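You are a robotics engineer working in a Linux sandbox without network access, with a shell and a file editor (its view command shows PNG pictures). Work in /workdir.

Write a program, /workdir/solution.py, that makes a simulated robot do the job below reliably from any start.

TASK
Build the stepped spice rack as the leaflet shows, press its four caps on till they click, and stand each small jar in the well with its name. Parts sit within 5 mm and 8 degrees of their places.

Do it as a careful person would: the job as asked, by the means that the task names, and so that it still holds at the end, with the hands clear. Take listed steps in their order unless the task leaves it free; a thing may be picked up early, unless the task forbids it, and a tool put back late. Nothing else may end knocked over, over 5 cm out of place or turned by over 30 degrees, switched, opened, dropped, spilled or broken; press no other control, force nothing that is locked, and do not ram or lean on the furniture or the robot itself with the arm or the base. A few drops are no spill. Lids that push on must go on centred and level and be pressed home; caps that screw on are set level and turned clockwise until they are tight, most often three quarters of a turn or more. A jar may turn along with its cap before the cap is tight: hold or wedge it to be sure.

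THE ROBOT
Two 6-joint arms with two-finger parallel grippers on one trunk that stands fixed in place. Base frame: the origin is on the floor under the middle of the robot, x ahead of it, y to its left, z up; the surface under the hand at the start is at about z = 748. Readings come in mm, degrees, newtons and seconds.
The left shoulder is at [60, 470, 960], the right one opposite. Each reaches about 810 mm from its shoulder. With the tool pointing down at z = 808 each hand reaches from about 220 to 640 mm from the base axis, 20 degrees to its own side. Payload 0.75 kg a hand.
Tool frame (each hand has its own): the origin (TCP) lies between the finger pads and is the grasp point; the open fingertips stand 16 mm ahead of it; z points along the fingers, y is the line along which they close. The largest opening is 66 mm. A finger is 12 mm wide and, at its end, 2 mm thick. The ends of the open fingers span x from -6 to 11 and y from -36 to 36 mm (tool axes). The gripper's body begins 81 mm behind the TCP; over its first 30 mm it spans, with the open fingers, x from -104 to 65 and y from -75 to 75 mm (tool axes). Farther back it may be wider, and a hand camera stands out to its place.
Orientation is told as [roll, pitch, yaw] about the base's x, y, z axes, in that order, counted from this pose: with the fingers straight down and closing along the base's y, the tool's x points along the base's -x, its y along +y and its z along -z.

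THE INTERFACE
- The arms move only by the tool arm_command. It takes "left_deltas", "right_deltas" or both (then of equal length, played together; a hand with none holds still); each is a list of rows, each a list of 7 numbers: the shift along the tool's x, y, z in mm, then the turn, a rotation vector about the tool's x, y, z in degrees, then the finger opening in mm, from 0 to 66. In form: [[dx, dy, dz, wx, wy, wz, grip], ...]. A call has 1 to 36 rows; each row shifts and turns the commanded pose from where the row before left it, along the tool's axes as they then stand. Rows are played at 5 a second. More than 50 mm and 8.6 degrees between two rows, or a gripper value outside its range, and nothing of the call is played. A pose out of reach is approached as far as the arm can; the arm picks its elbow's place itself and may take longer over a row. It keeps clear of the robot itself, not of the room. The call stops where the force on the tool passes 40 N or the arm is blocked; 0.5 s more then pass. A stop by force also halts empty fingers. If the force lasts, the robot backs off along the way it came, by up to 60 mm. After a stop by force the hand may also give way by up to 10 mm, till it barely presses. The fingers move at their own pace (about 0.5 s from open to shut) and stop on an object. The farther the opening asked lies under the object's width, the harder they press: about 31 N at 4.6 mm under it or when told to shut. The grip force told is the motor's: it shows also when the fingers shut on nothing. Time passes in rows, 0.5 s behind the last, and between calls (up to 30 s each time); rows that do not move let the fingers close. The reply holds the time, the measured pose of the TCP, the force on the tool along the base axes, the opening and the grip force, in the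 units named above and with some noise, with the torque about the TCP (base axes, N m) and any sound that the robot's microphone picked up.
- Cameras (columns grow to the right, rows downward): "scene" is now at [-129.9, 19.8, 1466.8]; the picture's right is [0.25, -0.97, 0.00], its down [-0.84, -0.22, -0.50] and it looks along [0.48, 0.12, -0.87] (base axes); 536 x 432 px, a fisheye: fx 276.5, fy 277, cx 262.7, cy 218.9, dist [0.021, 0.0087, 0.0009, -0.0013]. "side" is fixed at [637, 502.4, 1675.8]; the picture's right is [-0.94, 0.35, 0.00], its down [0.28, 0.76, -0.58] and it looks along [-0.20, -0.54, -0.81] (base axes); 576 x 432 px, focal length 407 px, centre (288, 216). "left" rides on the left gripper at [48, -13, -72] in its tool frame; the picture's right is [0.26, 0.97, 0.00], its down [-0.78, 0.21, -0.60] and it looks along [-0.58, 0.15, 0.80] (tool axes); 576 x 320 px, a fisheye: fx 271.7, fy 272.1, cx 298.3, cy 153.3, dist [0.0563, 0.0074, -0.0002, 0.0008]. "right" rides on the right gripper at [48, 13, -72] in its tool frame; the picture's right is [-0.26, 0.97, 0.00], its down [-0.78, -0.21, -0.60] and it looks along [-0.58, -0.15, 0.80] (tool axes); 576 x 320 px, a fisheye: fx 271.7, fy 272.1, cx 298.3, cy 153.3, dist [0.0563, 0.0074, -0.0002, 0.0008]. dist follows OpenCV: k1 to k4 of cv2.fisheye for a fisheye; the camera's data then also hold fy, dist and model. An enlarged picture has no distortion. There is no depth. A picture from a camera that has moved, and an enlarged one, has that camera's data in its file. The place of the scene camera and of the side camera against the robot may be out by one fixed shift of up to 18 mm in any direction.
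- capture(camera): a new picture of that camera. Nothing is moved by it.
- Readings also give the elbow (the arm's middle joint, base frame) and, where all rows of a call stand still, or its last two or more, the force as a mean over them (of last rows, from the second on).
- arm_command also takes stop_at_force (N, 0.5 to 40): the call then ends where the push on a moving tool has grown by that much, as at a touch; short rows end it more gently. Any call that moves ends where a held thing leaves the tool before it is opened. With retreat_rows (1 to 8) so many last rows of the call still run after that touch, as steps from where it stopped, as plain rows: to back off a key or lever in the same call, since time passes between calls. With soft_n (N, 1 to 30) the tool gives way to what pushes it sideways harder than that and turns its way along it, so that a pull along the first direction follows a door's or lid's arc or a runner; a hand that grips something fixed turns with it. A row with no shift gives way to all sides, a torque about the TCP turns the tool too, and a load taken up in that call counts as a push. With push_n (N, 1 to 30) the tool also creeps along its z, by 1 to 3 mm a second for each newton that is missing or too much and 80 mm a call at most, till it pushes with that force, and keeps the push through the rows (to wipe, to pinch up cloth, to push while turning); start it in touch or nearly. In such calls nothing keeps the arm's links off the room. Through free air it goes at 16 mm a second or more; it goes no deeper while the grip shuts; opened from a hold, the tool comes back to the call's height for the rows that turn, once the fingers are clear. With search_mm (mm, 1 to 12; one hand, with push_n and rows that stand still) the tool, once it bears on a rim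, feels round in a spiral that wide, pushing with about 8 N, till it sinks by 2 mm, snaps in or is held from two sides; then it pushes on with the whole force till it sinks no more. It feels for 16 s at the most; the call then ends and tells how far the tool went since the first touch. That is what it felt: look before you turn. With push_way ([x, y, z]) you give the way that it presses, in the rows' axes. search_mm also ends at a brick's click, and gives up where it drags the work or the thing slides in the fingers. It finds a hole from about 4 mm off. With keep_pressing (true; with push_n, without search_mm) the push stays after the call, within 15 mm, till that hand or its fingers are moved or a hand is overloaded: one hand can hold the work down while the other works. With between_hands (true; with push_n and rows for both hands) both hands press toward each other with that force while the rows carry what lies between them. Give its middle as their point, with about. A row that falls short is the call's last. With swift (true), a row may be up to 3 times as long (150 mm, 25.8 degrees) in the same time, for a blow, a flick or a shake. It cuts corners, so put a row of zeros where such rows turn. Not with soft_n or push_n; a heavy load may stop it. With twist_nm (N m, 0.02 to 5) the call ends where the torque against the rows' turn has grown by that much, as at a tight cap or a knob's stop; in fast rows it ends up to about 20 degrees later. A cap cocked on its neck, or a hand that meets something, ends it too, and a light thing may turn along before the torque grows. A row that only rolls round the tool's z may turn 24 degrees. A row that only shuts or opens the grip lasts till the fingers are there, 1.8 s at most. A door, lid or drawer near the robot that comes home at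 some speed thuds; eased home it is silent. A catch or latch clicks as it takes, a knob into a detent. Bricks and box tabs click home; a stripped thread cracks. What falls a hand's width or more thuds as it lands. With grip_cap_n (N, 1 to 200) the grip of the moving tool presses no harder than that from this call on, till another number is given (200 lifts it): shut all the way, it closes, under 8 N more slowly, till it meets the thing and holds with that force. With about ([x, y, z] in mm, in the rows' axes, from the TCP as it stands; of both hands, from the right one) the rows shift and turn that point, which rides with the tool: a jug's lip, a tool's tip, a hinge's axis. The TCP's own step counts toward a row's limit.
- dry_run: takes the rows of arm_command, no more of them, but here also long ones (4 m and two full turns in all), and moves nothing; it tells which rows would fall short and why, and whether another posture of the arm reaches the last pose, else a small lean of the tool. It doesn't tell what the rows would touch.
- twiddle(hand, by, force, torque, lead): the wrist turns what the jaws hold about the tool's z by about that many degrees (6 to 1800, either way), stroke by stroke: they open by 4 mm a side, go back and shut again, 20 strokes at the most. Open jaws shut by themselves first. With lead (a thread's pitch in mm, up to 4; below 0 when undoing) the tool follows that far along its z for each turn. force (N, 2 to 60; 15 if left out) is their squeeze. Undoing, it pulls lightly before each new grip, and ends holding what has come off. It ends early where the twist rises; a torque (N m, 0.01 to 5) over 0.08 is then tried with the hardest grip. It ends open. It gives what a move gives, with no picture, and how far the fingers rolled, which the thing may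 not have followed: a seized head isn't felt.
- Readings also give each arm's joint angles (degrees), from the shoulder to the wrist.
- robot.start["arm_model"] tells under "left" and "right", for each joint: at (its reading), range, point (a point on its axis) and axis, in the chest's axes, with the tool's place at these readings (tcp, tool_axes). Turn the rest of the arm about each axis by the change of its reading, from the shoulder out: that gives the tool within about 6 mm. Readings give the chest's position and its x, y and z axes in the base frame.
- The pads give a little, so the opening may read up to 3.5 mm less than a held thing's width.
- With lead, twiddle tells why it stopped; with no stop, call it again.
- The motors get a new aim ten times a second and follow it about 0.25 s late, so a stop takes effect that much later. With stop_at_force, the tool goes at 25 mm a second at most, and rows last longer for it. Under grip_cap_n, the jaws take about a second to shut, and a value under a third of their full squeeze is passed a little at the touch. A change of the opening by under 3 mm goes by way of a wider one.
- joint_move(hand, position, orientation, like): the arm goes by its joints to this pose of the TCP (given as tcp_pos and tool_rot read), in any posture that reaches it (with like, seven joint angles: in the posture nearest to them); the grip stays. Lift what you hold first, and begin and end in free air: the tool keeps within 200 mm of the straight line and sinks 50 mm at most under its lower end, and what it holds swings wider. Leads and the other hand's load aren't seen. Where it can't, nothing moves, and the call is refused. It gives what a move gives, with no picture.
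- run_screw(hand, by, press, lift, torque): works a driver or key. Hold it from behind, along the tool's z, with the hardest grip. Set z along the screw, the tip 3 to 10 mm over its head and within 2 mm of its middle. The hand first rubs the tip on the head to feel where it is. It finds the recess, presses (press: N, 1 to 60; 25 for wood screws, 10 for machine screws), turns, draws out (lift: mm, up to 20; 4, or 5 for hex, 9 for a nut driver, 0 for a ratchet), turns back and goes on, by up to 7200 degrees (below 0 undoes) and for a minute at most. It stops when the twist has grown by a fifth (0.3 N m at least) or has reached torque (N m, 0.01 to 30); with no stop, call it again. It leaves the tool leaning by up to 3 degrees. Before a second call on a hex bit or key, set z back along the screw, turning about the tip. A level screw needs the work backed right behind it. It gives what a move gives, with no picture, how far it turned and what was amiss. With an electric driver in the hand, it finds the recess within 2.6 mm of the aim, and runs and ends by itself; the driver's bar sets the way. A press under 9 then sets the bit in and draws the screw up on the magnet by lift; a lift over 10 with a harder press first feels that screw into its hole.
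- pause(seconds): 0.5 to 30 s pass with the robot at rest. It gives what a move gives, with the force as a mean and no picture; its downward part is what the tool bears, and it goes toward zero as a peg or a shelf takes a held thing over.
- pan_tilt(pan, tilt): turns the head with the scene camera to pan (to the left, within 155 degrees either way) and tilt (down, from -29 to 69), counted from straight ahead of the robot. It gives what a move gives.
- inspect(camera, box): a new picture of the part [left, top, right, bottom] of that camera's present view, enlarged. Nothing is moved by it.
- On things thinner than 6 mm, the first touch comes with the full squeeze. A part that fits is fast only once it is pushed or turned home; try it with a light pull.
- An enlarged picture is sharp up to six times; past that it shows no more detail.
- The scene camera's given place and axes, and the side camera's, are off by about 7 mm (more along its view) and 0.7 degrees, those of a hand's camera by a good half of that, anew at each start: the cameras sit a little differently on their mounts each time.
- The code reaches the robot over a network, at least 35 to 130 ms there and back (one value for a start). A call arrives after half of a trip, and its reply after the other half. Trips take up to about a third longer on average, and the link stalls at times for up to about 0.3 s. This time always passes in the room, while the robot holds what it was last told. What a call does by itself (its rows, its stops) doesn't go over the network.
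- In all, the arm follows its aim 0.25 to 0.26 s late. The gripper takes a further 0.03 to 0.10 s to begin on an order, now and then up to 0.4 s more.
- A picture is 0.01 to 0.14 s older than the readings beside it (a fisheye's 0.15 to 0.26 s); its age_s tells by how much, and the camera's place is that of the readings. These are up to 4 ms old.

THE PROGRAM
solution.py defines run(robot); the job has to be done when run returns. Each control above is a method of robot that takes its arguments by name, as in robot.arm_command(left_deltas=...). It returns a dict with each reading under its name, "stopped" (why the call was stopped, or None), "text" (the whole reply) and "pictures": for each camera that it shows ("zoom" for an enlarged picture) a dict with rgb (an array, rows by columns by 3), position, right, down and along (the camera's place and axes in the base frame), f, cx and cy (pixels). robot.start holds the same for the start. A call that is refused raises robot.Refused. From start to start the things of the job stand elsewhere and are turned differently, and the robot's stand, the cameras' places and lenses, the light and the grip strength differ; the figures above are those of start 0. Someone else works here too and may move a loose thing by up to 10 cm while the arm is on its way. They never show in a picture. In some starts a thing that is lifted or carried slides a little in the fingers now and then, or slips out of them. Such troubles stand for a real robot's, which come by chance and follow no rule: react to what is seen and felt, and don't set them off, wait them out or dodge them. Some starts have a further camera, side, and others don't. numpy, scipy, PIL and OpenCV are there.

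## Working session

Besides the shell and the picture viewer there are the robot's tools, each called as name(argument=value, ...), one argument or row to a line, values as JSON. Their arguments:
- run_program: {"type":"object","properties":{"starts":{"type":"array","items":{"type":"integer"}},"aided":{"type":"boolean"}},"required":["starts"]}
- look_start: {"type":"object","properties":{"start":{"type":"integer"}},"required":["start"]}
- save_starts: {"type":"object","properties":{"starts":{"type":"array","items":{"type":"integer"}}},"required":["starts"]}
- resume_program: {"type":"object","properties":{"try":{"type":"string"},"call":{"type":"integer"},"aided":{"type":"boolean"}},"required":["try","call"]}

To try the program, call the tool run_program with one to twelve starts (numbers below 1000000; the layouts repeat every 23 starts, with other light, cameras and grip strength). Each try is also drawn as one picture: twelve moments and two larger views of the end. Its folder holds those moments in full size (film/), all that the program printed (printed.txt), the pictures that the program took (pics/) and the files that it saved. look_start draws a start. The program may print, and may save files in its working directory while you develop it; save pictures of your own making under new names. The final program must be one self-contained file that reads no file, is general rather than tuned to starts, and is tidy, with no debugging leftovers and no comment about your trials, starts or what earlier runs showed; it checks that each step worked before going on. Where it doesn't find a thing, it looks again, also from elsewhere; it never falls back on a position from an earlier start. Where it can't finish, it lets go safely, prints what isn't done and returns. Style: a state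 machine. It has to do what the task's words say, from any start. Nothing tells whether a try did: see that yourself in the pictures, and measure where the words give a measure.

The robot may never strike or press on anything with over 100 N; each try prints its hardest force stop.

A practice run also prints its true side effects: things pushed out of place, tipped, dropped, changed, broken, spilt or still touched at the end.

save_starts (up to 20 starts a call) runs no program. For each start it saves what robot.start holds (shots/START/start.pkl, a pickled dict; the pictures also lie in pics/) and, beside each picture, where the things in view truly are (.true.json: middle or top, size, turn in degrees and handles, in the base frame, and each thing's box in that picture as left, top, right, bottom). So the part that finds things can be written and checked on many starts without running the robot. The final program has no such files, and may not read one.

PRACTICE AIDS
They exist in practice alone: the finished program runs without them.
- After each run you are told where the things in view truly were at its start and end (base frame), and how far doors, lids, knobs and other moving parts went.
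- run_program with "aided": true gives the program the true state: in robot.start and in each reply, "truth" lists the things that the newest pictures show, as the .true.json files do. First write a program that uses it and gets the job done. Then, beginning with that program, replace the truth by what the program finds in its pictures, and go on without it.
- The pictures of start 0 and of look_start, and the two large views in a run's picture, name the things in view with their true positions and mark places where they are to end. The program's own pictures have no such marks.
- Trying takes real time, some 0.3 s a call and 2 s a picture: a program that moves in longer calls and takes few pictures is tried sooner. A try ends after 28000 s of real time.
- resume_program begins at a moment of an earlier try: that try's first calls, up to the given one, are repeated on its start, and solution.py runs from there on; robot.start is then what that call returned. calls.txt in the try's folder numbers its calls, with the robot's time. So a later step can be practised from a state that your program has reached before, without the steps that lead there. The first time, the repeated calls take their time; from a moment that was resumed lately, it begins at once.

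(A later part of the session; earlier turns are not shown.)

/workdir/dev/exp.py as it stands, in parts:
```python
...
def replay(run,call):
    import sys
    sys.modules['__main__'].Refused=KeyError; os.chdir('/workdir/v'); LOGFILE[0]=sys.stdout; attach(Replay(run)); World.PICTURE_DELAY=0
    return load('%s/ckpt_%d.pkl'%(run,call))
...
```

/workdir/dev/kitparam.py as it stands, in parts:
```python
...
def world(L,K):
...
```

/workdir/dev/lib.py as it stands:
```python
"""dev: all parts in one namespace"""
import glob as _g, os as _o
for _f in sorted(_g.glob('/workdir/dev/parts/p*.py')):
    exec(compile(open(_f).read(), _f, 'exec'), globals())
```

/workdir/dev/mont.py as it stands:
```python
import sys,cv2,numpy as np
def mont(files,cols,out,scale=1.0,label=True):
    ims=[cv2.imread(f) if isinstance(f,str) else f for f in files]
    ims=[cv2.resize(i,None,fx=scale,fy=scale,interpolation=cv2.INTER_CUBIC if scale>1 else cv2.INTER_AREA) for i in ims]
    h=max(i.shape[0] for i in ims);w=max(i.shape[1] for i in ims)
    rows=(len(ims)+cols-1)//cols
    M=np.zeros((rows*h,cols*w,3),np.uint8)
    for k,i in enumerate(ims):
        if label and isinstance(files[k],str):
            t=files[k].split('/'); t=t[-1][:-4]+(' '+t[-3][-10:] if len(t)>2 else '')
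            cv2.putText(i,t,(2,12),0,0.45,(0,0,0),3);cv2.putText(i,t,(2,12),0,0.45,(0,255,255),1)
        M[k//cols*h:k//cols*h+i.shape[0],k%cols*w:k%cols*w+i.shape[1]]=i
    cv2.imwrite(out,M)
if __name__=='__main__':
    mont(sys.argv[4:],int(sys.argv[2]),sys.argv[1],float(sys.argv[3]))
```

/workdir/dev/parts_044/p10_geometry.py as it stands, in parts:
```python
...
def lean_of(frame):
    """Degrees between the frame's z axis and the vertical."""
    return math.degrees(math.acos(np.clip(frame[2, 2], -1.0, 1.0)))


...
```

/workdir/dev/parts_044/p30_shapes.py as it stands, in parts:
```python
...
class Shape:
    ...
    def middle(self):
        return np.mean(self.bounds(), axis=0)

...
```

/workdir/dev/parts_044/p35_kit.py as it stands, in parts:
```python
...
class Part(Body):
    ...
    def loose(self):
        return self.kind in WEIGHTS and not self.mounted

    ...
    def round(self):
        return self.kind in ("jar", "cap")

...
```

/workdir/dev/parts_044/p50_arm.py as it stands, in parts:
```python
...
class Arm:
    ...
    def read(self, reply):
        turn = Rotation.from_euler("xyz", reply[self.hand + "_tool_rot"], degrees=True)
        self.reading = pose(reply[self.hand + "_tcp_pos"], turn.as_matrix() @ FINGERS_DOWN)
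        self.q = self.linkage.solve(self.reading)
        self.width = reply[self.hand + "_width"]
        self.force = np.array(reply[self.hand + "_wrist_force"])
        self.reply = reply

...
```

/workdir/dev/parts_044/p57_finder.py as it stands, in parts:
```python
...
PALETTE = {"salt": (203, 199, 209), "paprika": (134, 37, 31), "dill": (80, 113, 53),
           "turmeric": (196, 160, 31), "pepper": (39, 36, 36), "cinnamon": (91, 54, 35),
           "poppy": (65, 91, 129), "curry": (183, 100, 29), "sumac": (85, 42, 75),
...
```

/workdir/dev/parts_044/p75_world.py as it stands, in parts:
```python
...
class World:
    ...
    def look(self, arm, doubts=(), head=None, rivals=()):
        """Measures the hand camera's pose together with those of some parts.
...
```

View /workdir/v/a1.png

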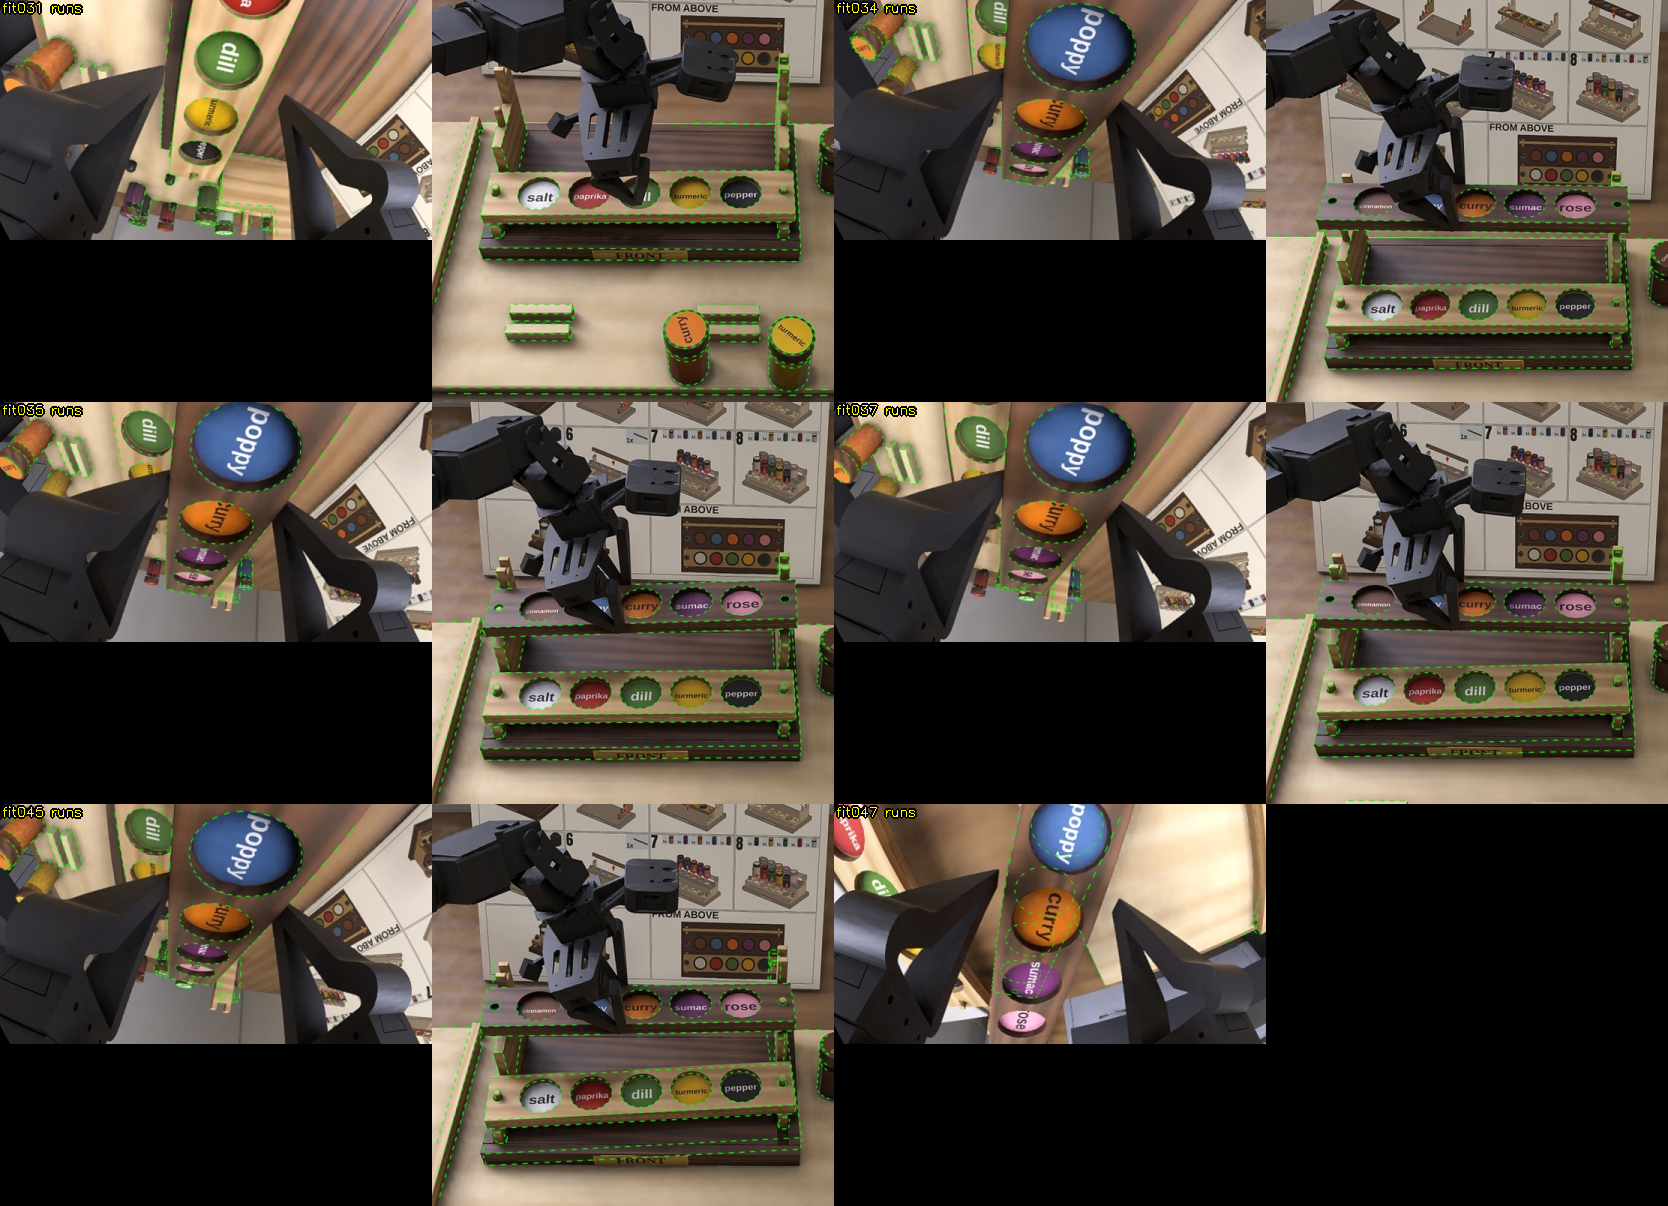

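```bash
cd /workdir; grep -av "near \|before closing" runs/044_start133/log.txt | awk '/STEP right side/{f=1} /STEP light shelf/{f=0} f' | cut -c1-200 | tail -32; python dev/mont.py v/a1.png 1 1 runs/044_start133/fit02[56].jpg
```

```text
   look 24 sup 0.84 373 | side 0.74 50 w0.52 (-1.4 0.2 -1.1 -1.3 2.3 -0.7) | plinth 0.96 113 w0.92 (-0.1 0 0 0 0 0) | cam (0.3 0.5 0.1 0.2 0 0.1)
  hover miss 1 [[-1.4, 0.9, -2.3], [-1.4, 0.4, -1.6]]
  hover miss 1 [[-0.7, -0.3, -2.2], [-0.8, -0.2, -1.8]]
  felt [[-0.5, 0.1, 7.1], [-0.5, 0.6, 6.5]]
      own 0.99 0.70 35 w0.41
      rival 0.85 0.68 34 w0.39 [0.2, -0.2, -0.3, -0.2, -0.1, -0.1]
      rival 0.88 0.69 33 w0.42 [5.9, -0.6, -2.6, -0.6, -3.9, -0.0]
      rival 0.89 0.70 35 w0.41 [-0.2, 0.1, 0.2, 0.1, 0.1, -0.1]
      rival 0.87 0.71 35 w0.36 [2.6, 0.2, 0.5, 0.3, -1.6, 0.2]
      rival 0.84 0.68 34 w0.37 [0.4, -0.3, -0.9, -0.4, -0.3, -0.2]
      rival 0.84 0.68 34 w0.36 [1.2, -0.6, -2.5, -0.9, -0.8, -0.4]
      rival 0.85 0.68 34 w0.39 [0.4, -0.2, -0.3, -0.2, -0.2, -0.1]
      rival 0.93 0.70 35 w0.49 [-1.1, 0.3, 0.2, 0.2, 0.6, 0.1]
   look 25 sup 0.82 290 | side 0.70 35 w0.41 (-0.1 0 0.6 0.6 -0.2 0.1) | plinth 0.87 89 w0.75 (0 0 0 0 0 0) | cam (0.1 -0.3 -0.1 0 0 0)
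  IN? True [[0.3, 0.7, 7.9], [0.3, 1.0, 7.3]]
  sunk [[0.8, 2.0, 5.8], [0.8, 1.6, 4.4]]
[check call 92 t 212 cpu 46 real 387]
      own 0.86 0.62 117 w0.29
      rival 0.71 0.56 100 w0.30 [0.6, 0.2, 6.2, 0.2, 3.7, -0.4]
      rival 0.77 0.64 127 w0.28 [0.4, -0.4, 6.1, -0.6, -5.0, -0.0]
      rival 0.67 0.58 109 w0.20 [-0.3, 0.3, 10.5, -0.1, 0.4, -0.4]
   look 26 sup 0.79 515 | side 0.62 117 w0.29 (-0.3 0.6 -0.7 0.4 0.1 0.1) | plinth 0.94 165 w0.95 (0 0.1 0 0 0 0) | cam (0.2 0.2 0.3 -0.1 0 0.1)
  STAYS [[-0.5, 1.0, -0.8], [-0.5, 0.9, -0.6]]
[choose call 96 t 217 cpu 47 real 394]
site [0. 0. 0.] 5
site [-25.   0.   0.] 7
site [-41.   0.   0.] 8
site [-30.   0.  10.] 10
site [-30.   0. -10.] 10
site [-50. 180.  -0.] 45
[draw call 96 t 217 cpu 48 real 395]
[choose call 96 t 217 cpu 48 real 395]
```

View /workdir/v/a1.png

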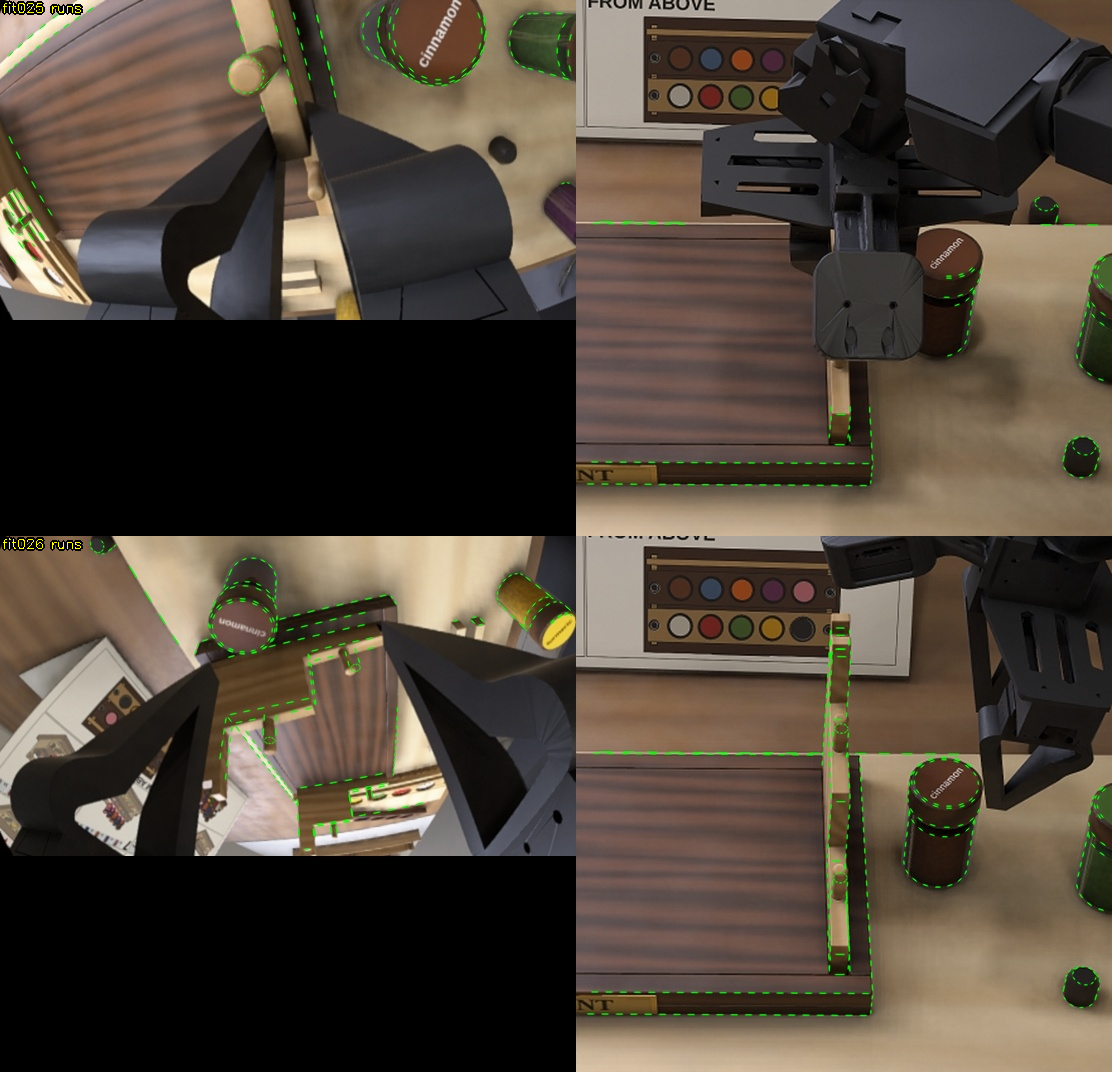

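```bash
cd /workdir/dev; cat > t66.py <<'EOF'
import re,glob,collections,numpy as np
R=collections.defaultdict(list)
for f in sorted(glob.glob('/workdir/runs/0[34][0-9]_start*/log.txt')):
    L=open(f,errors='ignore').read().split('\n'); sunk=None; look=None
    for l in L:
        if l.startswith('[fetch'): sunk=None
        if l.startswith('  sunk'): sunk=np.array(eval(l[7:]))[:,2].mean()
        m=re.match(r'   look (\d+) sup \S+ \d+ \| ([a-z ]+) (\S+) (\d+) w(\S+)',l)
        if m: look=m
        if l.startswith('  STAYS'):
            k=look[2]; k=k if k in('side','rail','cap') else 'shelf' if 'shelf' in k else 'jar'
            R[k].append((float(look[3]),float(look[5]),None if sunk is None else round(float(sunk),1),round(float(np.array(eval(l[8:]))[:,2].max()),1),f.split('/')[3].replace('_start',':')+'#'+look[1]))
for k in R:
    print(k,len(R[k]))
    for e in sorted(R[k],key=lambda e:e[0]+e[1]/2)[:9]: print('  ',*e)
    if k in('side','shelf'): print('   sunk',[(e[2],e[3]) for e in sorted((e for e in R[k] if e[2] is not None),key=lambda e:-e[2])[:14]])
EOF
python t66.py
```

```text
rail 35
   0.89 0.53 None -0.6 033:111#81
   0.85 0.62 None 0.9 044:129#118
   0.9 0.53 None 0.3 038:130#97
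   0.89 0.55 None 0.1 044:131#94
   0.92 0.58 None 0.6 038:104#91
   0.92 0.59 None 0.1 038:120#78
   0.9 0.64 None 1.3 033:102#101
   0.89 0.69 None 0.1 038:114#78
   0.91 0.65 None 0.2 030:65#82
side 89
   0.59 0.21 6.6 7.8 038:117#29
   0.62 0.29 5.1 -0.6 044:133#26
   0.6 0.42 5.1 0.1 033:110#37
   0.66 0.38 6.6 6.3 038:117#28
   0.77 0.66 5.1 12.6 033:110#36
   0.84 0.58 -0.1 1.2 033:110#29
   0.82 0.64 0.3 0.7 033:102#22
   0.8 0.69 -0.4 0.6 033:108#27
   0.87 0.56 -1.1 0.3 044:126#19
   sunk [(6.6, 6.3), (6.6, 7.8), (6.5, 11.4), (6.5, 11.3), (5.9, 0.1), (5.1, 12.6), (5.1, 0.1), (5.1, -0.6), (3.0, 0.2), (2.2, 0.5), (1.8, 0.3), (1.2, 0.3), (0.8, 0.4), (0.5, -0.4)]
shelf 71
   0.91 0.7 0.8 0.8 038:114#42
   0.93 0.69 0.1 1.1 033:107#36
   0.92 0.8 5.8 0.7 040:115#83
   0.93 0.78 1.4 0.6 044:125#43
   0.93 0.8 3.0 0.2 038:115#43
   0.93 0.82 0.2 0.3 038:104#44
   0.93 0.83 0.9 0.4 033:112#36
   0.95 0.79 0.4 0.2 044:128#36
   0.96 0.82 0.4 0.2 033:103#41
   sunk [(11.7, 0.6), (5.8, 0.7), (3.0, 0.2), (2.5, 4.6), (1.4, 0.4), (1.4, 0.6), (1.3, 0.6), (1.2, 0.4), (1.1, 0.6), (1.1, 0.6), (1.1, 0.4), (1.1, 0.5), (1.0, 0.2), (1.0, 0.4)]
cap 134
   0.74 0.62 None -1.2 044:125#72
   0.77 0.65 None -0.7 038:130#52
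   0.77 0.67 None 0.1 033:112#48
   0.8 0.62 None -0.2 038:130#46
   0.8 0.63 None -0.5 033:107#47
   0.79 0.66 None -0.5 033:107#65
   0.8 0.67 None -0.6 033:105#66
   0.81 0.67 None -0.5 038:115#70
   0.8 0.69 None 0.7 044:128#63
jar 283
   0.52 0.22 None 0.9 038:114#137
   0.63 0.21 None 0.1 033:108#137
   0.57 0.33 None -0.6 044:135#140
   0.54 0.4 None -2.4 033:110#132
   0.54 0.41 None -0.3 044:123#133
   0.61 0.28 None -0.1 033:106#91
   0.54 0.42 None 0.5 033:106#140
   0.53 0.46 None 0.6 038:104#127
   0.64 0.24 None 1.2 038:130#116
```

```bash
cd /workdir; grep -av "own \|rival \|near \|before closing\|hover miss" runs/044_start125/log.txt | awk '/STEP rail/{f=1} f' | cut -c1-130 | head -64
```

```text
STEP rail cost 14.2 [('right', 431.0, -11.0), ('right', 611.0, -66.0)] grasp [  0. -80.  20.] tilt 40
[fetch call 310 t 594 cpu 88 real 873]
   look 74 sup 0.85 716 | rail 0.93 109 w0.81 (0.4 -1.4 0.9 0.2 0 0) | cam (-0.4 -0.5 0.1 0.1 -0.2 0)
   look 75 sup 0.80 105 | rail 0.94 31 w0.87 (-0.3 0 -0.4 0 0 0.1) | cam (-0.5 0.5 -0.2 0 -0.3 0)
  width 9.4
[carry call 318 t 610 cpu 89 real 889]
   look 76 sup 0.85 595 | rail 0.94 83 w0.54 (0.6 0.2 0.4 -0.1 -0.3 0) | cam (0.4 -0.4 0.5 0.1 0.2 -0.1)
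   look 77 sup 0.83 137 | rail 0.72 21 w0.71 (-1.0 0.3 -0.4 0.2 0 0.1) | cam (0.1 0.2 -0.1 0 0.2 0.1)
[choose call 325 t 617 cpu 90 real 900]
STEP rail cost 8.4 [('right', 611.0, -66.0)] grasp [-0. 97. 23.] tilt 40
[fetch call 325 t 617 cpu 90 real 900]
   look 78 sup 0.83 729 | rail 0.90 105 w0.74 (-0.6 -0.3 1.6 -0.5 0 -0.1) | cam (-1.1 0 0.8 -0.1 0.2 -0.3)
   look 79 sup 0.70 126 | rail 0.80 32 w0.57 (0.3 0.5 -0.2 0 0 0.3) | cam (2.2 0.6 -1.8 0.4 -0.1 0.7)
  width 9.3
[carry call 334 t 633 cpu 91 real 915]
   STOP arm_command stopped in row 9 (right hand): the held thing left the tool; the commanded pose is now the measured one
  BUMPED stopped in row 9 (right hand): the held thing left the tool; the commanded pose is now the measured one
[recover call 335 t 636 cpu 91 real 917]
[search call 338 t 639 cpu 91 real 918]
  rack [(0.95, [-0.4, 0.3, 0.1]), (0.9, [0.2, 0.3, 0.1]), (0.32, [33.2, -1.2, 0.1])]
[choose call 349 t 644 cpu 103 real 949]
STEP rail cost 8.4 [('right', 610.0, -65.0)] grasp [-0. 97. 23.] tilt 40
[fetch call 349 t 644 cpu 103 real 949]
   look 80 sup 0.86 711 | rail 0.92 87 w0.62 (-0.2 -0.1 0.1 0.7 0.1 0.4) | cam (0 -0.3 0.4 0 -0.2 0)
   look 81 sup 0.74 111 | rail 0.77 30 w0.54 (-0.2 2.6 -0.1 0 0 -0.3) | cam (0.1 0.7 -0.1 -0.2 0.1 0)
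  width 9.1
[carry call 356 t 668 cpu 103 real 979]
[insert call 357 t 671 cpu 104 real 981]
   look 82 sup 0.92 823 | rail 0.83 95 w0.50 (0.2 -1.7 0.5 -1.3 -1.0 -0.5) | plinth 0.94 641 w0.91 (0.3 -0.2 0 0 0 0) | side 0.81 
[tap call 359 t 671 cpu 105 real 988]
  tap 0.0 18.8 [[4.9, 1.5, 21.9], [4.6, 1.4, 18.0]]
  tap 0.8 16.9 [[2.7, 2.7, 19.4], [3.1, 2.6, 16.4]]
  tap -0.8 17.3 [[3.6, -0.6, 17.7], [4.3, -0.7, 17.2]]
  tap 1.6 16.8 [[3.7, 2.4, 18.8], [3.7, 2.4, 16.4]]
  tap -1.6 16.9 [[4.0, -1.7, 18.9], [2.9, -1.8, 16.5]]
  tap 0.4 18.7 [[4.1, 2.1, 19.9], [4.0, 2.1, 18.4]]
  tap -0.4 18.7 [[3.4, 0.2, 20.3], [3.6, 0.2, 18.3]]
  tap 2.4 16.5 [[3.6, 4.2, 18.6], [2.7, 4.2, 16.0]]
  tap -2.4 16.9 [[3.8, -2.4, 17.7], [4.5, -2.4, 16.7]]
[insert call 386 t 702 cpu 105 real 1020]
   look 83 sup 0.92 829 | rail 0.88 102 w0.40 (0.3 -0.2 0.2 -2.9 0.1 -0.2) | plinth 0.93 649 w0.89 (-0.1 0.2 0 0 0 0) | side 0.82 
[tap call 389 t 706 cpu 106 real 1026]
  tap 0.0 18.8 [[2.6, -0.4, 19.1], [3.3, -0.3, 18.7]]
  tap 0.8 17.1 [[4.1, 1.0, 16.9], [3.9, 1.1, 17.1]]
  tap -0.8 17.1 [[3.6, -1.2, 17.2], [2.4, -1.1, 17.1]]
  tap 1.6 16.8 [[4.2, 2.3, 17.6], [3.9, 2.4, 16.6]]
  tap -1.6 16.8 [[5.1, -0.3, 17.9], [4.9, -0.2, 16.6]]
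  tap 0.4 16.9 [[3.6, 1.8, 18.5], [3.2, 1.9, 16.6]]
  tap -0.4 17.1 [[4.2, -1.3, 17.6], [3.3, -1.3, 17.0]]
  tap 2.4 16.6 [[4.2, 2.0, 16.9], [3.7, 2.1, 16.5]]
  tap -2.4 17.0 [[4.8, -1.1, 17.4], [4.2, -1.1, 16.9]]
[insert call 416 t 735 cpu 107 real 1064]
   look 84 sup 0.91 831 | rail 0.89 100 w0.50 (-0.1 0 0.4 -2.4 -0.6 0.2) | plinth 0.93 659 w0.80 (0 0.1 0 0 0 0) | side 0.76 22 w0
[tap call 419 t 738 cpu 108 real 1072]
  tap 0.0 18.8 [[4.5, 0.6, 19.4], [4.1, 0.6, 18.6]]
  tap 0.8 18.7 [[3.7, 2.4, 20.6], [4.0, 2.4, 18.3]]
  tap -0.8 16.9 [[3.2, -0.6, 17.6], [3.5, -0.6, 16.7]]
  tap 1.6 17.0 [[3.4, 2.8, 17.6], [3.5, 2.8, 16.8]]
  tap -1.6 16.9 [[3.2, -0.7, 18.4], [3.3, -0.7, 16.6]]
  tap 0.4 16.8 [[3.1, 0.9, 18.4], [3.3, 0.9, 16.5]]
  tap -0.4 16.9 [[3.6, -1.6, 17.2], [2.8, -1.6, 16.8]]
  tap 2.4 16.7 [[3.4, 4.5, 19.0], [3.3, 4.5, 16.2]]
  tap -2.4 16.9 [[2.8, -1.6, 17.1], [3.2, -1.6, 16.8]]
[insert call 446 t 768 cpu 108 real 1104]
```

```bash
cd /workdir; grep -a "^\[\|STEP\|STAYS\|sweep\|home" runs/044_start125/log.txt | awk '/insert call 446/{f=1} f' | cut -c1-70 | tr '\n' ' ' | sed 's/ t [0-9]* cpu [0-9]* real [0-9]*//g' | cut -c1-1500; echo; grep -a "look 8[2-9]\|look 9" runs/044_start125/log.txt | cut -c1-250 | head -8; python - <<'EOF'
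import cv2,numpy as np
a=cv2.imread('runs/044_start125/fit084.jpg'); 
cv2.imwrite('v/a1.png',np.vstack([cv2.resize(a[:320,:576],(1440,800)),cv2.resize(a[150:400,576:],(1440,672))]))
EOF
```

```text
[insert call 446] [tap call 449] [insert call 476] [tap call 479] [insert call 506] [tap call 509] [insert call 536] [recover call 536] [put_down call 540] [carry call 540] [choose call 547] STEP rail cost 8.4 [('right', 610.0, -65.0)] grasp [ -0. 100.  22.] ti [fetch call 547] [carry call 555] [insert call 556] [tap call 558] [insert call 585] [tap call 587] [insert call 614] [tap call 617] [insert call 644] [tap call 647] [insert call 674] [tap call 677] [insert call 704] [recover call 706] [put_down call 710] [finish call 710] 

   look 9 sup 0.79 220 | cam (-3.7 8.2 1.6 -0.5 0.2 -0.3)
   look 82 sup 0.92 823 | rail 0.83 95 w0.50 (0.2 -1.7 0.5 -1.3 -1.0 -0.5) | plinth 0.94 641 w0.91 (0.3 -0.2 0 0 0 0) | side 0.81 26 w0.84 (0 -0.2 0 0.1 0 0.1) | side 0.83 25 w0.81 (0.1 -0.3 0 0 0 0) | cam (-0.2 -0.5 1.0 -0.1 0 -0.2)
   look 83 sup 0.92 829 | rail 0.88 102 w0.40 (0.3 -0.2 0.2 -2.9 0.1 -0.2) | plinth 0.93 649 w0.89 (-0.1 0.2 0 0 0 0) | side 0.82 23 w0.76 (-0.2 -0.2 0 0 0 0.1) | side 0.88 28 w0.84 (-0.3 -0.3 0 0 0 0) | cam (-0.1 -0.4 0.2 0 0 0)
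   look 84 sup 0.91 831 | rail 0.89 100 w0.50 (-0.1 0 0.4 -2.4 -0.6 0.2) | plinth 0.93 659 w0.80 (0 0.1 0 0 0 0) | side 0.76 22 w0.76 (-0.2 -0.1 0 0 0 0.1) | side 0.84 32 w0.57 (-0.3 -0.3 0 -0.1 0 0) | cam (0 -0.1 -0.1 0 0 0)
   look 85 sup 0.91 838 | rail 0.89 102 w0.48 (0 -0.1 0.5 -2.4 0 0) | plinth 0.93 671 w0.84 (0.1 0 0 0 0 0) | side 0.88 28 w0.84 (-0.2 -0.2 0 -0.1 0 0.1) | side 0.82 33 w0.70 (-0.4 -0.3 0 -0.1 0 0) | cam (0 0.1 0 0 0 0)
   look 86 sup 0.90 832 | rail 0.88 93 w0.37 (-0.1 -0.3 0.5 -2.4 -0.4 0) | plinth 0.91 663 w0.83 (0 0.1 0 0 0 0.1) | side 0.77 23 w0.75 (-0.3 -0.1 0 -0.1 0 0) | side 0.82 42 w0.80 (0.3 -0.4 0 -0.1 0 0) | cam (-0.7 -0.1 0.1 0 0 0)
   look 87 sup 0.89 834 | rail 0.88 90 w0.46 (-0.7 -0.4 0.7 0.4 -0.6 0.5) | plinth 0.90 674 w0.61 (-0.1 0.1 0 0 0 0) | side 0.79 26 w0.75 (-0.1 0 0 0 0 0) | side 0.75 46 w0.52 (0.2 -0.4 0 0 0 0) | cam (0.2 0.3 -0.2 0 0 0)
   look 88 sup 0.85 431 | rail 0.84 84 w0.48 (0.9 0.1 0.1 1.8 1.0 0.2) | cam (-1.6 0.1 -1.5 0 -0.3 0.2)
```

View /workdir/v/a1.png

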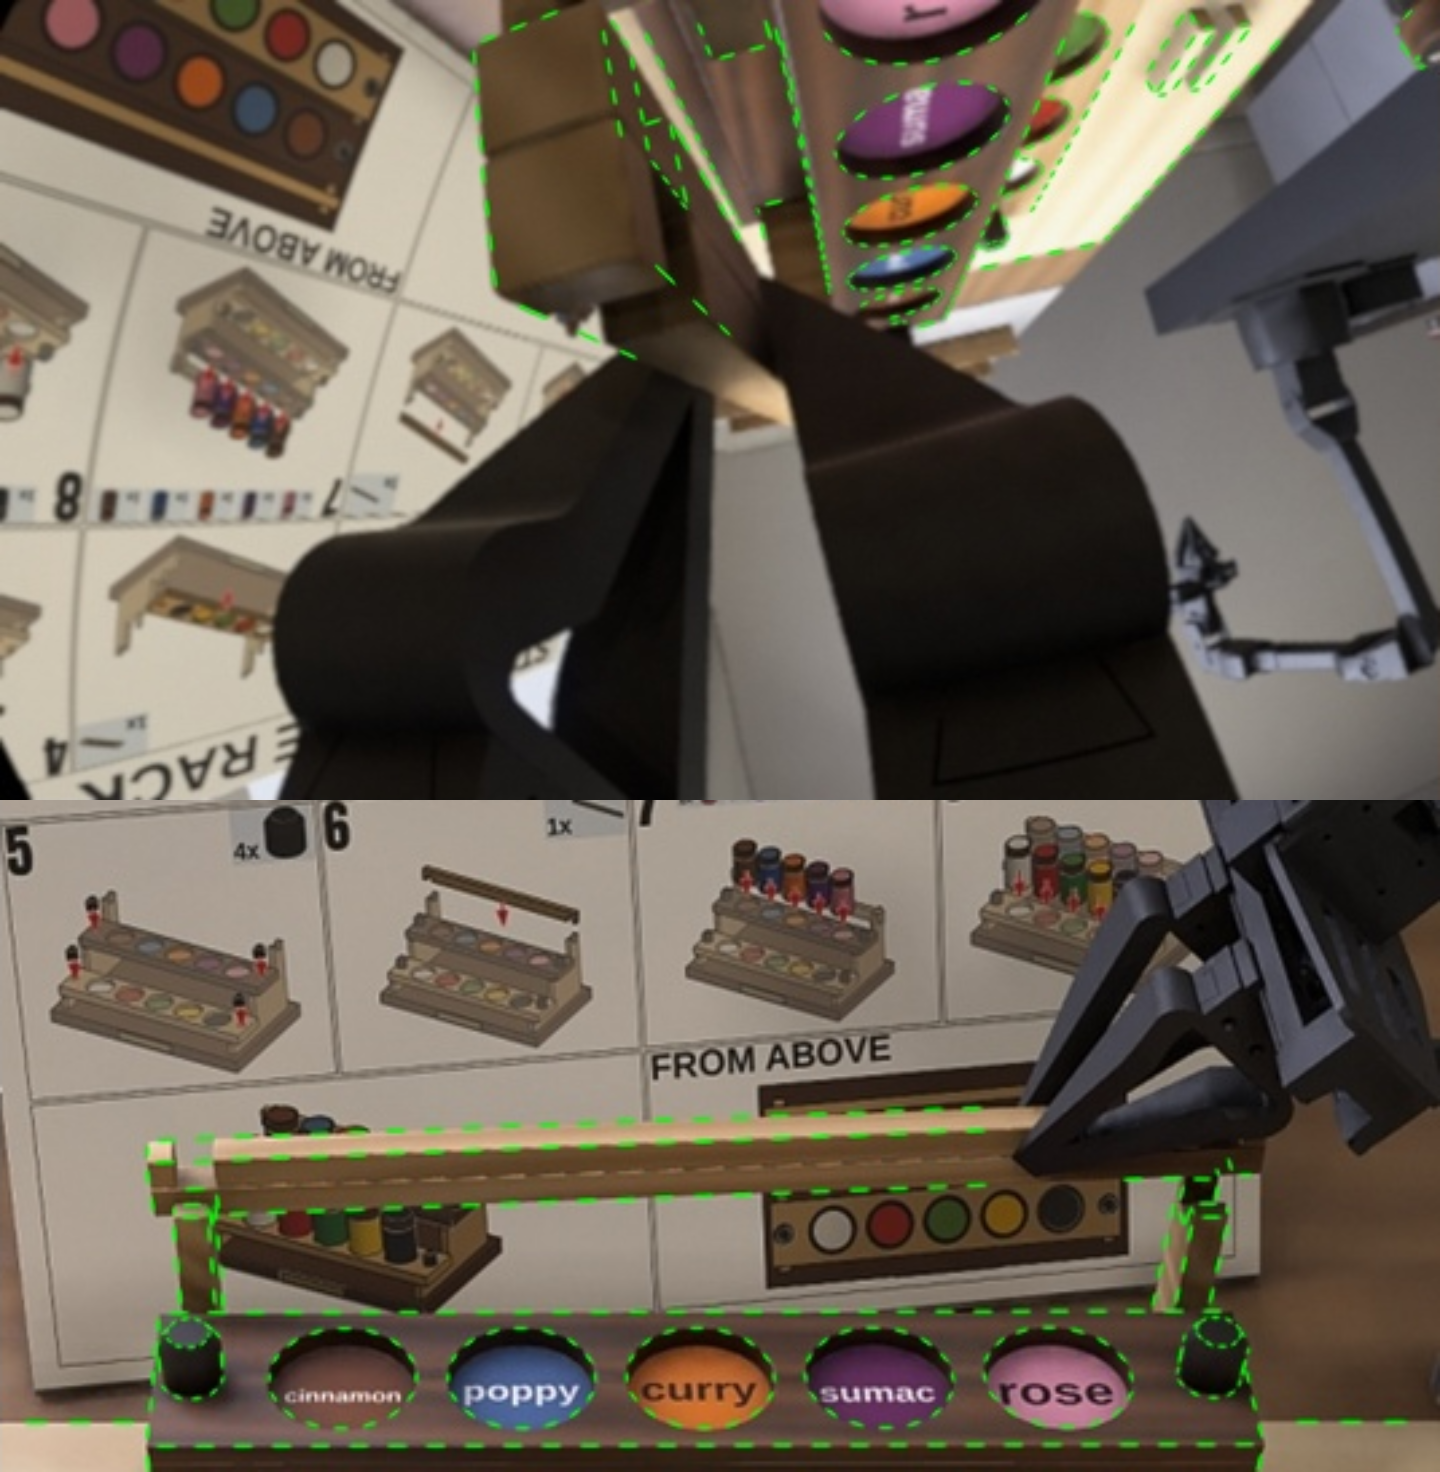

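```bash
cd /workdir; grep -av "own \|rival \|near \|before closing\|hover miss" runs/044_start124/log.txt | sed 's/ t [0-9]* cpu [0-9]* real [0-9]*//' | awk '/STEP left cap of the dark/{f=1} f' | cut -c1-140 | head -64
```

```text
STEP left cap of the dark shelf cost 12.7 [('right', 346.0, -7.0), ('left', 530.0, 151.0)] grasp [ 4.  0. 22.] tilt 10
[fetch call 320]
   look 75 sup 0.82 125 | cap 0.77 23 w0.64 (-0.9 0.2 -0.6 0 0 0) | cam (0.5 1.0 0.2 0 0.1 0)
   look 76 sup 0.94 93 | cap 0.97 35 w0.94 (-0.3 -0.1 0.2 0 0 0) | cam (-0.5 0.2 0.3 0.1 0 0.1)
  width 16.8
[carry call 327]
   look 77 sup 0.67 40 | cap 1.00 7 w1.00 (0 -0.3 0.1 0 -0.1 0) | cam (-0.3 -0.1 -0.1 0 0.1 0.1)
   TEXT heard: crash, thud, thud
   look 78 sup 0.74 111 | cap 0.87 26 w0.74 (-0.2 -2.3 -0.2 0 0 0) | cam (0 -1.6 0.2 -0.1 -0.1 -0.3)
[choose call 333]
STEP left cap of the dark shelf cost 5.8 [('left', 530.0, 151.0)] grasp [ 2.  0. 23.] tilt 10
[fetch call 333]
   look 79 sup 0.78 171 | cap 0.97 28 w0.92 (1.2 0.1 -1.0 0 0 0) | cam (1.4 0 -0.4 -0.1 -0.1 0)
   look 80 sup 0.81 128 | cap 0.96 24 w0.91 (0.1 0.4 0 0 0 0) | cam (0.4 0.2 -0.9 0 -0.2 -0.2)
  width 16.9
[carry call 340]
[insert call 341]
   look 81 sup 0.96 141 | cap 1.00 19 w1.00 (1.1 -0.3 0.6 -0.3 -1.7 0) | plinth 0.96 76 w0.91 (0.8 -0.5 0 0 0 -0.6) | side 0.85 11 w0.71 (-0
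  felt [[0.3, -0.1, 0.7]]
   look 82 sup 0.96 143 | cap 1.00 20 w1.00 (-0.1 -0.3 0 -0.9 0 0) | plinth 0.96 89 w0.91 (-0.2 -0.1 0 0 0 -0.1) | side 0.88 14 w0.81 (0.4 0
  IN? True [[-0.6, -0.2, 1.0]]
[check call 347]
   look 83 sup 0.94 179 | cap 0.90 27 w0.76 (-0.5 0.2 0.6 -0.3 -0.4 0) | plinth 0.96 97 w0.91 (0.3 0 0 0 0 0.2) | side 0.91 29 w0.81 (-0.3 0
  STAYS [[0.3, 0.7, 0.6]]
[choose call 348]
[press call 348]
PRESS left cap of the dark shelf left 0.1 1
   look 84 sup 0.91 139 | plinth 0.88 81 w0.77 (-0.3 0.8 0 0 0 -0.1) | side 0.00 0 w1.00 (0 0 0 0 0 0) | cam (0 0.1 -0.5 0.1 -0.1 0.1)
   TEXT heard: snap
  press 8.0 [ 0.35  0.41 -0.19] [ 5.2 -3.3 11. ]
[choose call 356]
STEP right cap of the dark shelf cost 6.9 [('right', 536.0, -139.0)] grasp [ 4.  0. 22.] tilt 0
[fetch call 356]
   look 85 sup 0.62 40 | cap 0.44 14 w0.33 (0 -0.1 -0.1 0 0 0) | cam (0.2 -0.1 -0.3 -0.1 -0.1 -0.2)
[lose call 360]
[search call 360]
  rack [(0.99, [0.6, -0.3, 0.1]), (0.36, [-12.2, 0.8, 0.4]), (0.32, [-12.2, -1.6, -0.0])]
   look 86 sup 0.90 314 | cam (-0.3 0.5 0 -0.2 0 0)
   look 87 sup 0.86 218 | cam (0.3 -0.5 0.5 0 0 0.1)
   look 88 sup 0.92 279 | cam (0.2 0.1 0.2 -0.1 0.1 0)
   look 89 sup 0.94 104 | cam (-0.4 -0.2 -0.1 0.1 0 -0.1)
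   look 90 sup 0.86 239 | cam (0.3 -0.3 -0.7 0 0 0)
   look 91 sup 0.92 153 | cam (-0.1 -0.5 0.1 0.2 0 0.1)
   look 92 sup 0.86 119 | cam (-0.4 -0.8 0.2 0.1 -0.1 0)
   look 93 sup 0.83 78 | cam (0.4 -0.3 0.3 -0.1 0 0)
   look 94 sup 0.93 253 | cam (1.3 1.8 -0.5 -0.1 0.2 0.1)
   look 95 sup 0.87 266 | cam (0.2 0 0.7 0 0.2 -0.2)
   look 96 sup 0.90 255 | cam (-0.2 0.1 0 -0.1 -0.1 0)
   look 97 sup 0.86 274 | cam (-0.8 -1.5 0.5 0.1 -0.1 0)
   look 98 sup 0.83 251 | cam (1.1 0 -1.0 0.1 0.2 0.2)
   look 99 sup 0.76 191 | cam (-0.5 0.5 1.5 0 0 -0.1)
   look 100 sup 0.73 214 | cam (0.7 0.4 -0.9 -0.2 0 0)
   look 101 sup 0.76 252 | cam (0.8 -0.1 -0.7 0 0.2 0.1)
[choose call 405]
STEP right cap of the dark shelf cost 6.4 [('right', 537.0, -139.0)] grasp [ 0.  0. 23.] tilt 20
[fetch call 405]
   look 102 sup 0.76 160 | cap 0.42 8 w0.34 (-1.3 0.3 0 0 0 0) | cam (-0.8 0.3 0.8 0.1 -0.2 -0.1)
[lose call 407]
[search call 407]
  rack [(0.99, [0.0, 0.0, 0.0]), (0.46, [-5.9, -0.4, -0.1]), (0.91, [1.1, 0.0, 0.0])]
   look 103 sup 0.89 311 | cam (-0.4 1.9 -0.9 -0.2 0 0)
   look 104 sup 0.87 221 | cam (0.1 -0.2 0.6 0 0 0.1)
   look 105 sup 0.88 292 | cam (0.3 0.1 0 -0.1 0.1 0)
   look 106 sup 0.91 136 | cam (-0.6 0.1 0.3 0 -0.1 0)
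```

```bash
cd /workdir; grep -a "^missing" runs/044_start134/log.txt; grep -av "own \|rival \|near \|before closing\|hover miss\|[0-9] | cam" runs/044_start134/log.txt | sed 's/ t [0-9]* cpu [0-9]* real [0-9]*//' | awk '/STEP left cap of the dark/{f=1} f' | cut -c1-140 | awk '/TEXT/{f=1} f' | head -50
```

```text
missing {}
   TEXT heard: snap
  press 8.0 [ 0.33 -0.3   1.  ] [-4.5  2.9 10.4]
[choose call 370]
[make_way call 370]
[choose call 370]
[make_way call 370]
[choose call 370]
[make_way call 370]
[lose call 370]
[search call 370]
  rack [(0.95, [0.9, -0.5, 0.3]), (0.87, [1.4, -0.4, 0.3]), (0.87, [1.4, -0.4, 0.3])]
[choose call 406]
[search call 406]
  rack [(0.95, [-0.0, -0.0, 0.0]), (0.87, [0.5, 0.0, 0.0]), (0.87, [0.5, 0.0, 0.0])]
[choose call 436]
STEP right cap of the dark shelf cost 7.6 [('right', 608.0, -82.0)] grasp [-4.  0. 22.] tilt 40
[fetch call 436]
   look 105 sup 0.81 296 | cap 0.00 0 w1.00 (0 0 0 0 0 0) | cam (0.3 0.4 0.5 0.1 0 0.1)
[lose call 438]
[search call 438]
  rack [(0.95, [0.0, 0.0, -0.0]), (0.87, [0.5, 0.0, -0.0]), (0.87, [0.5, 0.0, 0.0])]
[choose call 477]
[search call 477]
  rack [(0.95, [0.0, -0.0, -0.0]), (0.87, [0.5, 0.0, -0.0]), (0.87, [0.5, 0.0, -0.0])]
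[choose call 490]
STEP right cap of the dark shelf cost 7.2 [('right', 608.0, -82.0)] grasp [-6.  0. 21.] tilt 50
[fetch call 490]
   DRIFT [-17.54   2.37 -36.68]
   look 120 sup 0.63 98 | cap 0.00 0 w1.00 (0 0 0 0 0 0) | cam (0.6 0.2 1.8 -0.2 0.2 0.1)
[lose call 493]
[search call 493]
  rack [(0.95, [-0.0, 0.0, -0.0]), (0.87, [0.5, 0.1, -0.0]), (0.87, [0.5, 0.1, -0.0])]
[choose call 507]
STEP right cap of the dark shelf cost 7.6 [('right', 608.0, -82.0)] grasp [-4.  0. 22.] tilt 40
[fetch call 507]
   look 122 sup 0.82 293 | cap 0.00 0 w1.00 (0 0 0 0 0 0) | cam (-0.7 -0.2 -0.1 0.1 -0.2 0)
[lose call 509]
[search call 509]
  rack [(0.95, [-0.0, 0.0, 0.0]), (0.87, [0.5, 0.0, 0.0]), (0.87, [0.5, 0.0, 0.0])]
[choose call 523]
STEP right cap of the dark shelf cost 6.6 [('right', 608.0, -82.0)] grasp [-4.  0. 22.] tilt 40
[fetch call 523]
   look 124 sup 0.54 94 | cap 0.27 7 w0.22 (0 0 0 0 0 0) | cam (0.3 0 -0.1 0.3 0 0)
[lose call 525]
[search call 525]
  rack [(0.95, [0.0, -0.0, -0.0]), (0.87, [0.5, 0.0, -0.0]), (0.87, [0.5, 0.0, -0.0])]
[choose call 539]
[make_way call 539]
ASIDE poppy [ 666. -399.  748.] [('right', 374.0, -494.0)]
[fetch call 539]
```

```bash
cd /workdir; python dev/mont.py v/a1.png 3 0.9 runs/044_start124/fit07[78].jpg runs/044_start124/fit085.jpg runs/044_start134/fit105.jpg runs/044_start134/fit120.jpg runs/044_start134/fit124.jpg; grep -av "own \|rival \|near \|before closing\|hover miss" runs/044_start124/log.txt | sed 's/ t [0-9]* cpu [0-9]* real [0-9]*//' | grep -a -B7 -A3 "STOP" | grep -av "[0-9] | cam" | cut -c1-140 | head -36; cd dev; cat > t67.py <<'EOF'
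from exp import *
for run,c in (('044_start124',320),('044_start134',370)):
    B,n=replay(run,c)
    print([(p.name,p.middle.round().tolist(),round(lean_of(p.frame)),np.round(p.why,2).tolist()) for p in B.world.loose() if p.kind=='cap' or p.name=='turmeric'], B.world.one('board').position)
EOF
python t67.py
```

```text
[choose call 123]
STEP light shelf cost 5.8 [('left', 471.0, 5.0)] grasp [-0. 41. 20.] tilt 20
[fetch call 123]
   look 33 sup 0.88 703 | light shelf 0.91 197 w0.69 (-0.1 0.1 0.1 0.4 0 0) | cam (0.8 0.2 0.1 0.1 -0.1 0.2)
   look 34 sup 0.88 266 | light shelf 0.84 138 w0.66 (0.7 0.1 -0.1 0 0 0) | cam (0.1 0 0 -0.1 0 0)
  width 55.7
[carry call 130]
   STOP arm_command stopped in row 2 (left hand): the held thing left the tool; the commanded pose is now the measured one
  BUMPED stopped in row 2 (left hand): the held thing left the tool; the commanded pose is now the measured one
[recover call 131]
[search call 134]
--
[fetch call 572]
   look 147 sup 0.66 70 | cap 0.62 13 w0.43 (0 0 -0.1 0 0 0) | cam (-0.2 0 -0.3 0.2 0 0)
[choose call 574]
STEP right cap of the dark shelf cost 18.2 [('left', 375.0, 32.0), ('right', 537.0, -139.0)] grasp [ 9.  0. -2.] tilt 60
[fetch call 574]
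   look 148 sup 0.69 162 | cap 0.52 13 w0.27 (-0.2 1.2 0.1 -0.3 0 0.5) | cam (0 0 -0.2 0.1 0 0)
   look 149 sup 0.67 59 | cap 0.65 15 w0.45 (-0.7 -0.8 -0.1 -0.2 0 0.3) | cam (0.2 -0.1 0 0 0 0)
   STOP arm_command stopped in row 1 (left hand): the force on the tool passed its limit at 40 N (the readings are from after the stop); the
  BUMPED stopped in row 1 (left hand): the force on the tool passed its limit at 40 N (the readings are from after the stop); the commanded 
[recover call 581]
[search call 584]
  rack [(0.99, [0.0, -0.0, -0.0]), (0.46, [-5.9, -0.4, -0.1]), (0.91, [1.1, 0.0, 0.0])]
[choose call 598]
STEP right cap of the dark shelf cost 18.2 [('left', 375.0, 32.0), ('right', 537.0, -139.0)] grasp [ 9.  0. -2.] tilt 60
[fetch call 598]
   look 151 sup 0.73 168 | cap 0.68 21 w0.65 (0.7 -1.1 0 -0.1 0 0.1) | cam (0.4 -0.7 -0.2 0 -0.1 0.1)
   look 152 sup 0.64 56 | cap 0.52 11 w0.35 (0.4 0.1 0 0.1 0 -0.2) | cam (0.3 0 -0.2 0 0 0)
   STOP arm_command stopped in row 1 (left hand): the force on the tool passed its limit at 40 N (the readings are from after the stop); the
  BUMPED stopped in row 1 (left hand): the force on the tool passed its limit at 40 N (the readings are from after the stop); the commanded 
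[recover call 605]
[search call 608]
  rack [(0.99, [0.0, -0.0, 0.0]), (0.45, [-5.9, -0.4, -0.1]), (0.91, [1.1, 0.0, 0.0])]
[choose call 622]
STEP right cap of the dark shelf cost 18.2 [('left', 375.0, 32.0), ('right', 537.0, -139.0)] grasp [ 9.  0. -2.] tilt 60
[('cap', [577.0, -244.0, 769.0], 0, [0.9, 1.34]), ('cap', [318.0, -169.0, 756.0], 0, [0.76, 0.0])] [495.88   5.89 760.  ]
[('turmeric', [527.0, -435.0, 783.0], 0, [0.64, 0.62])] [541.62  60.9  760.  ]
```

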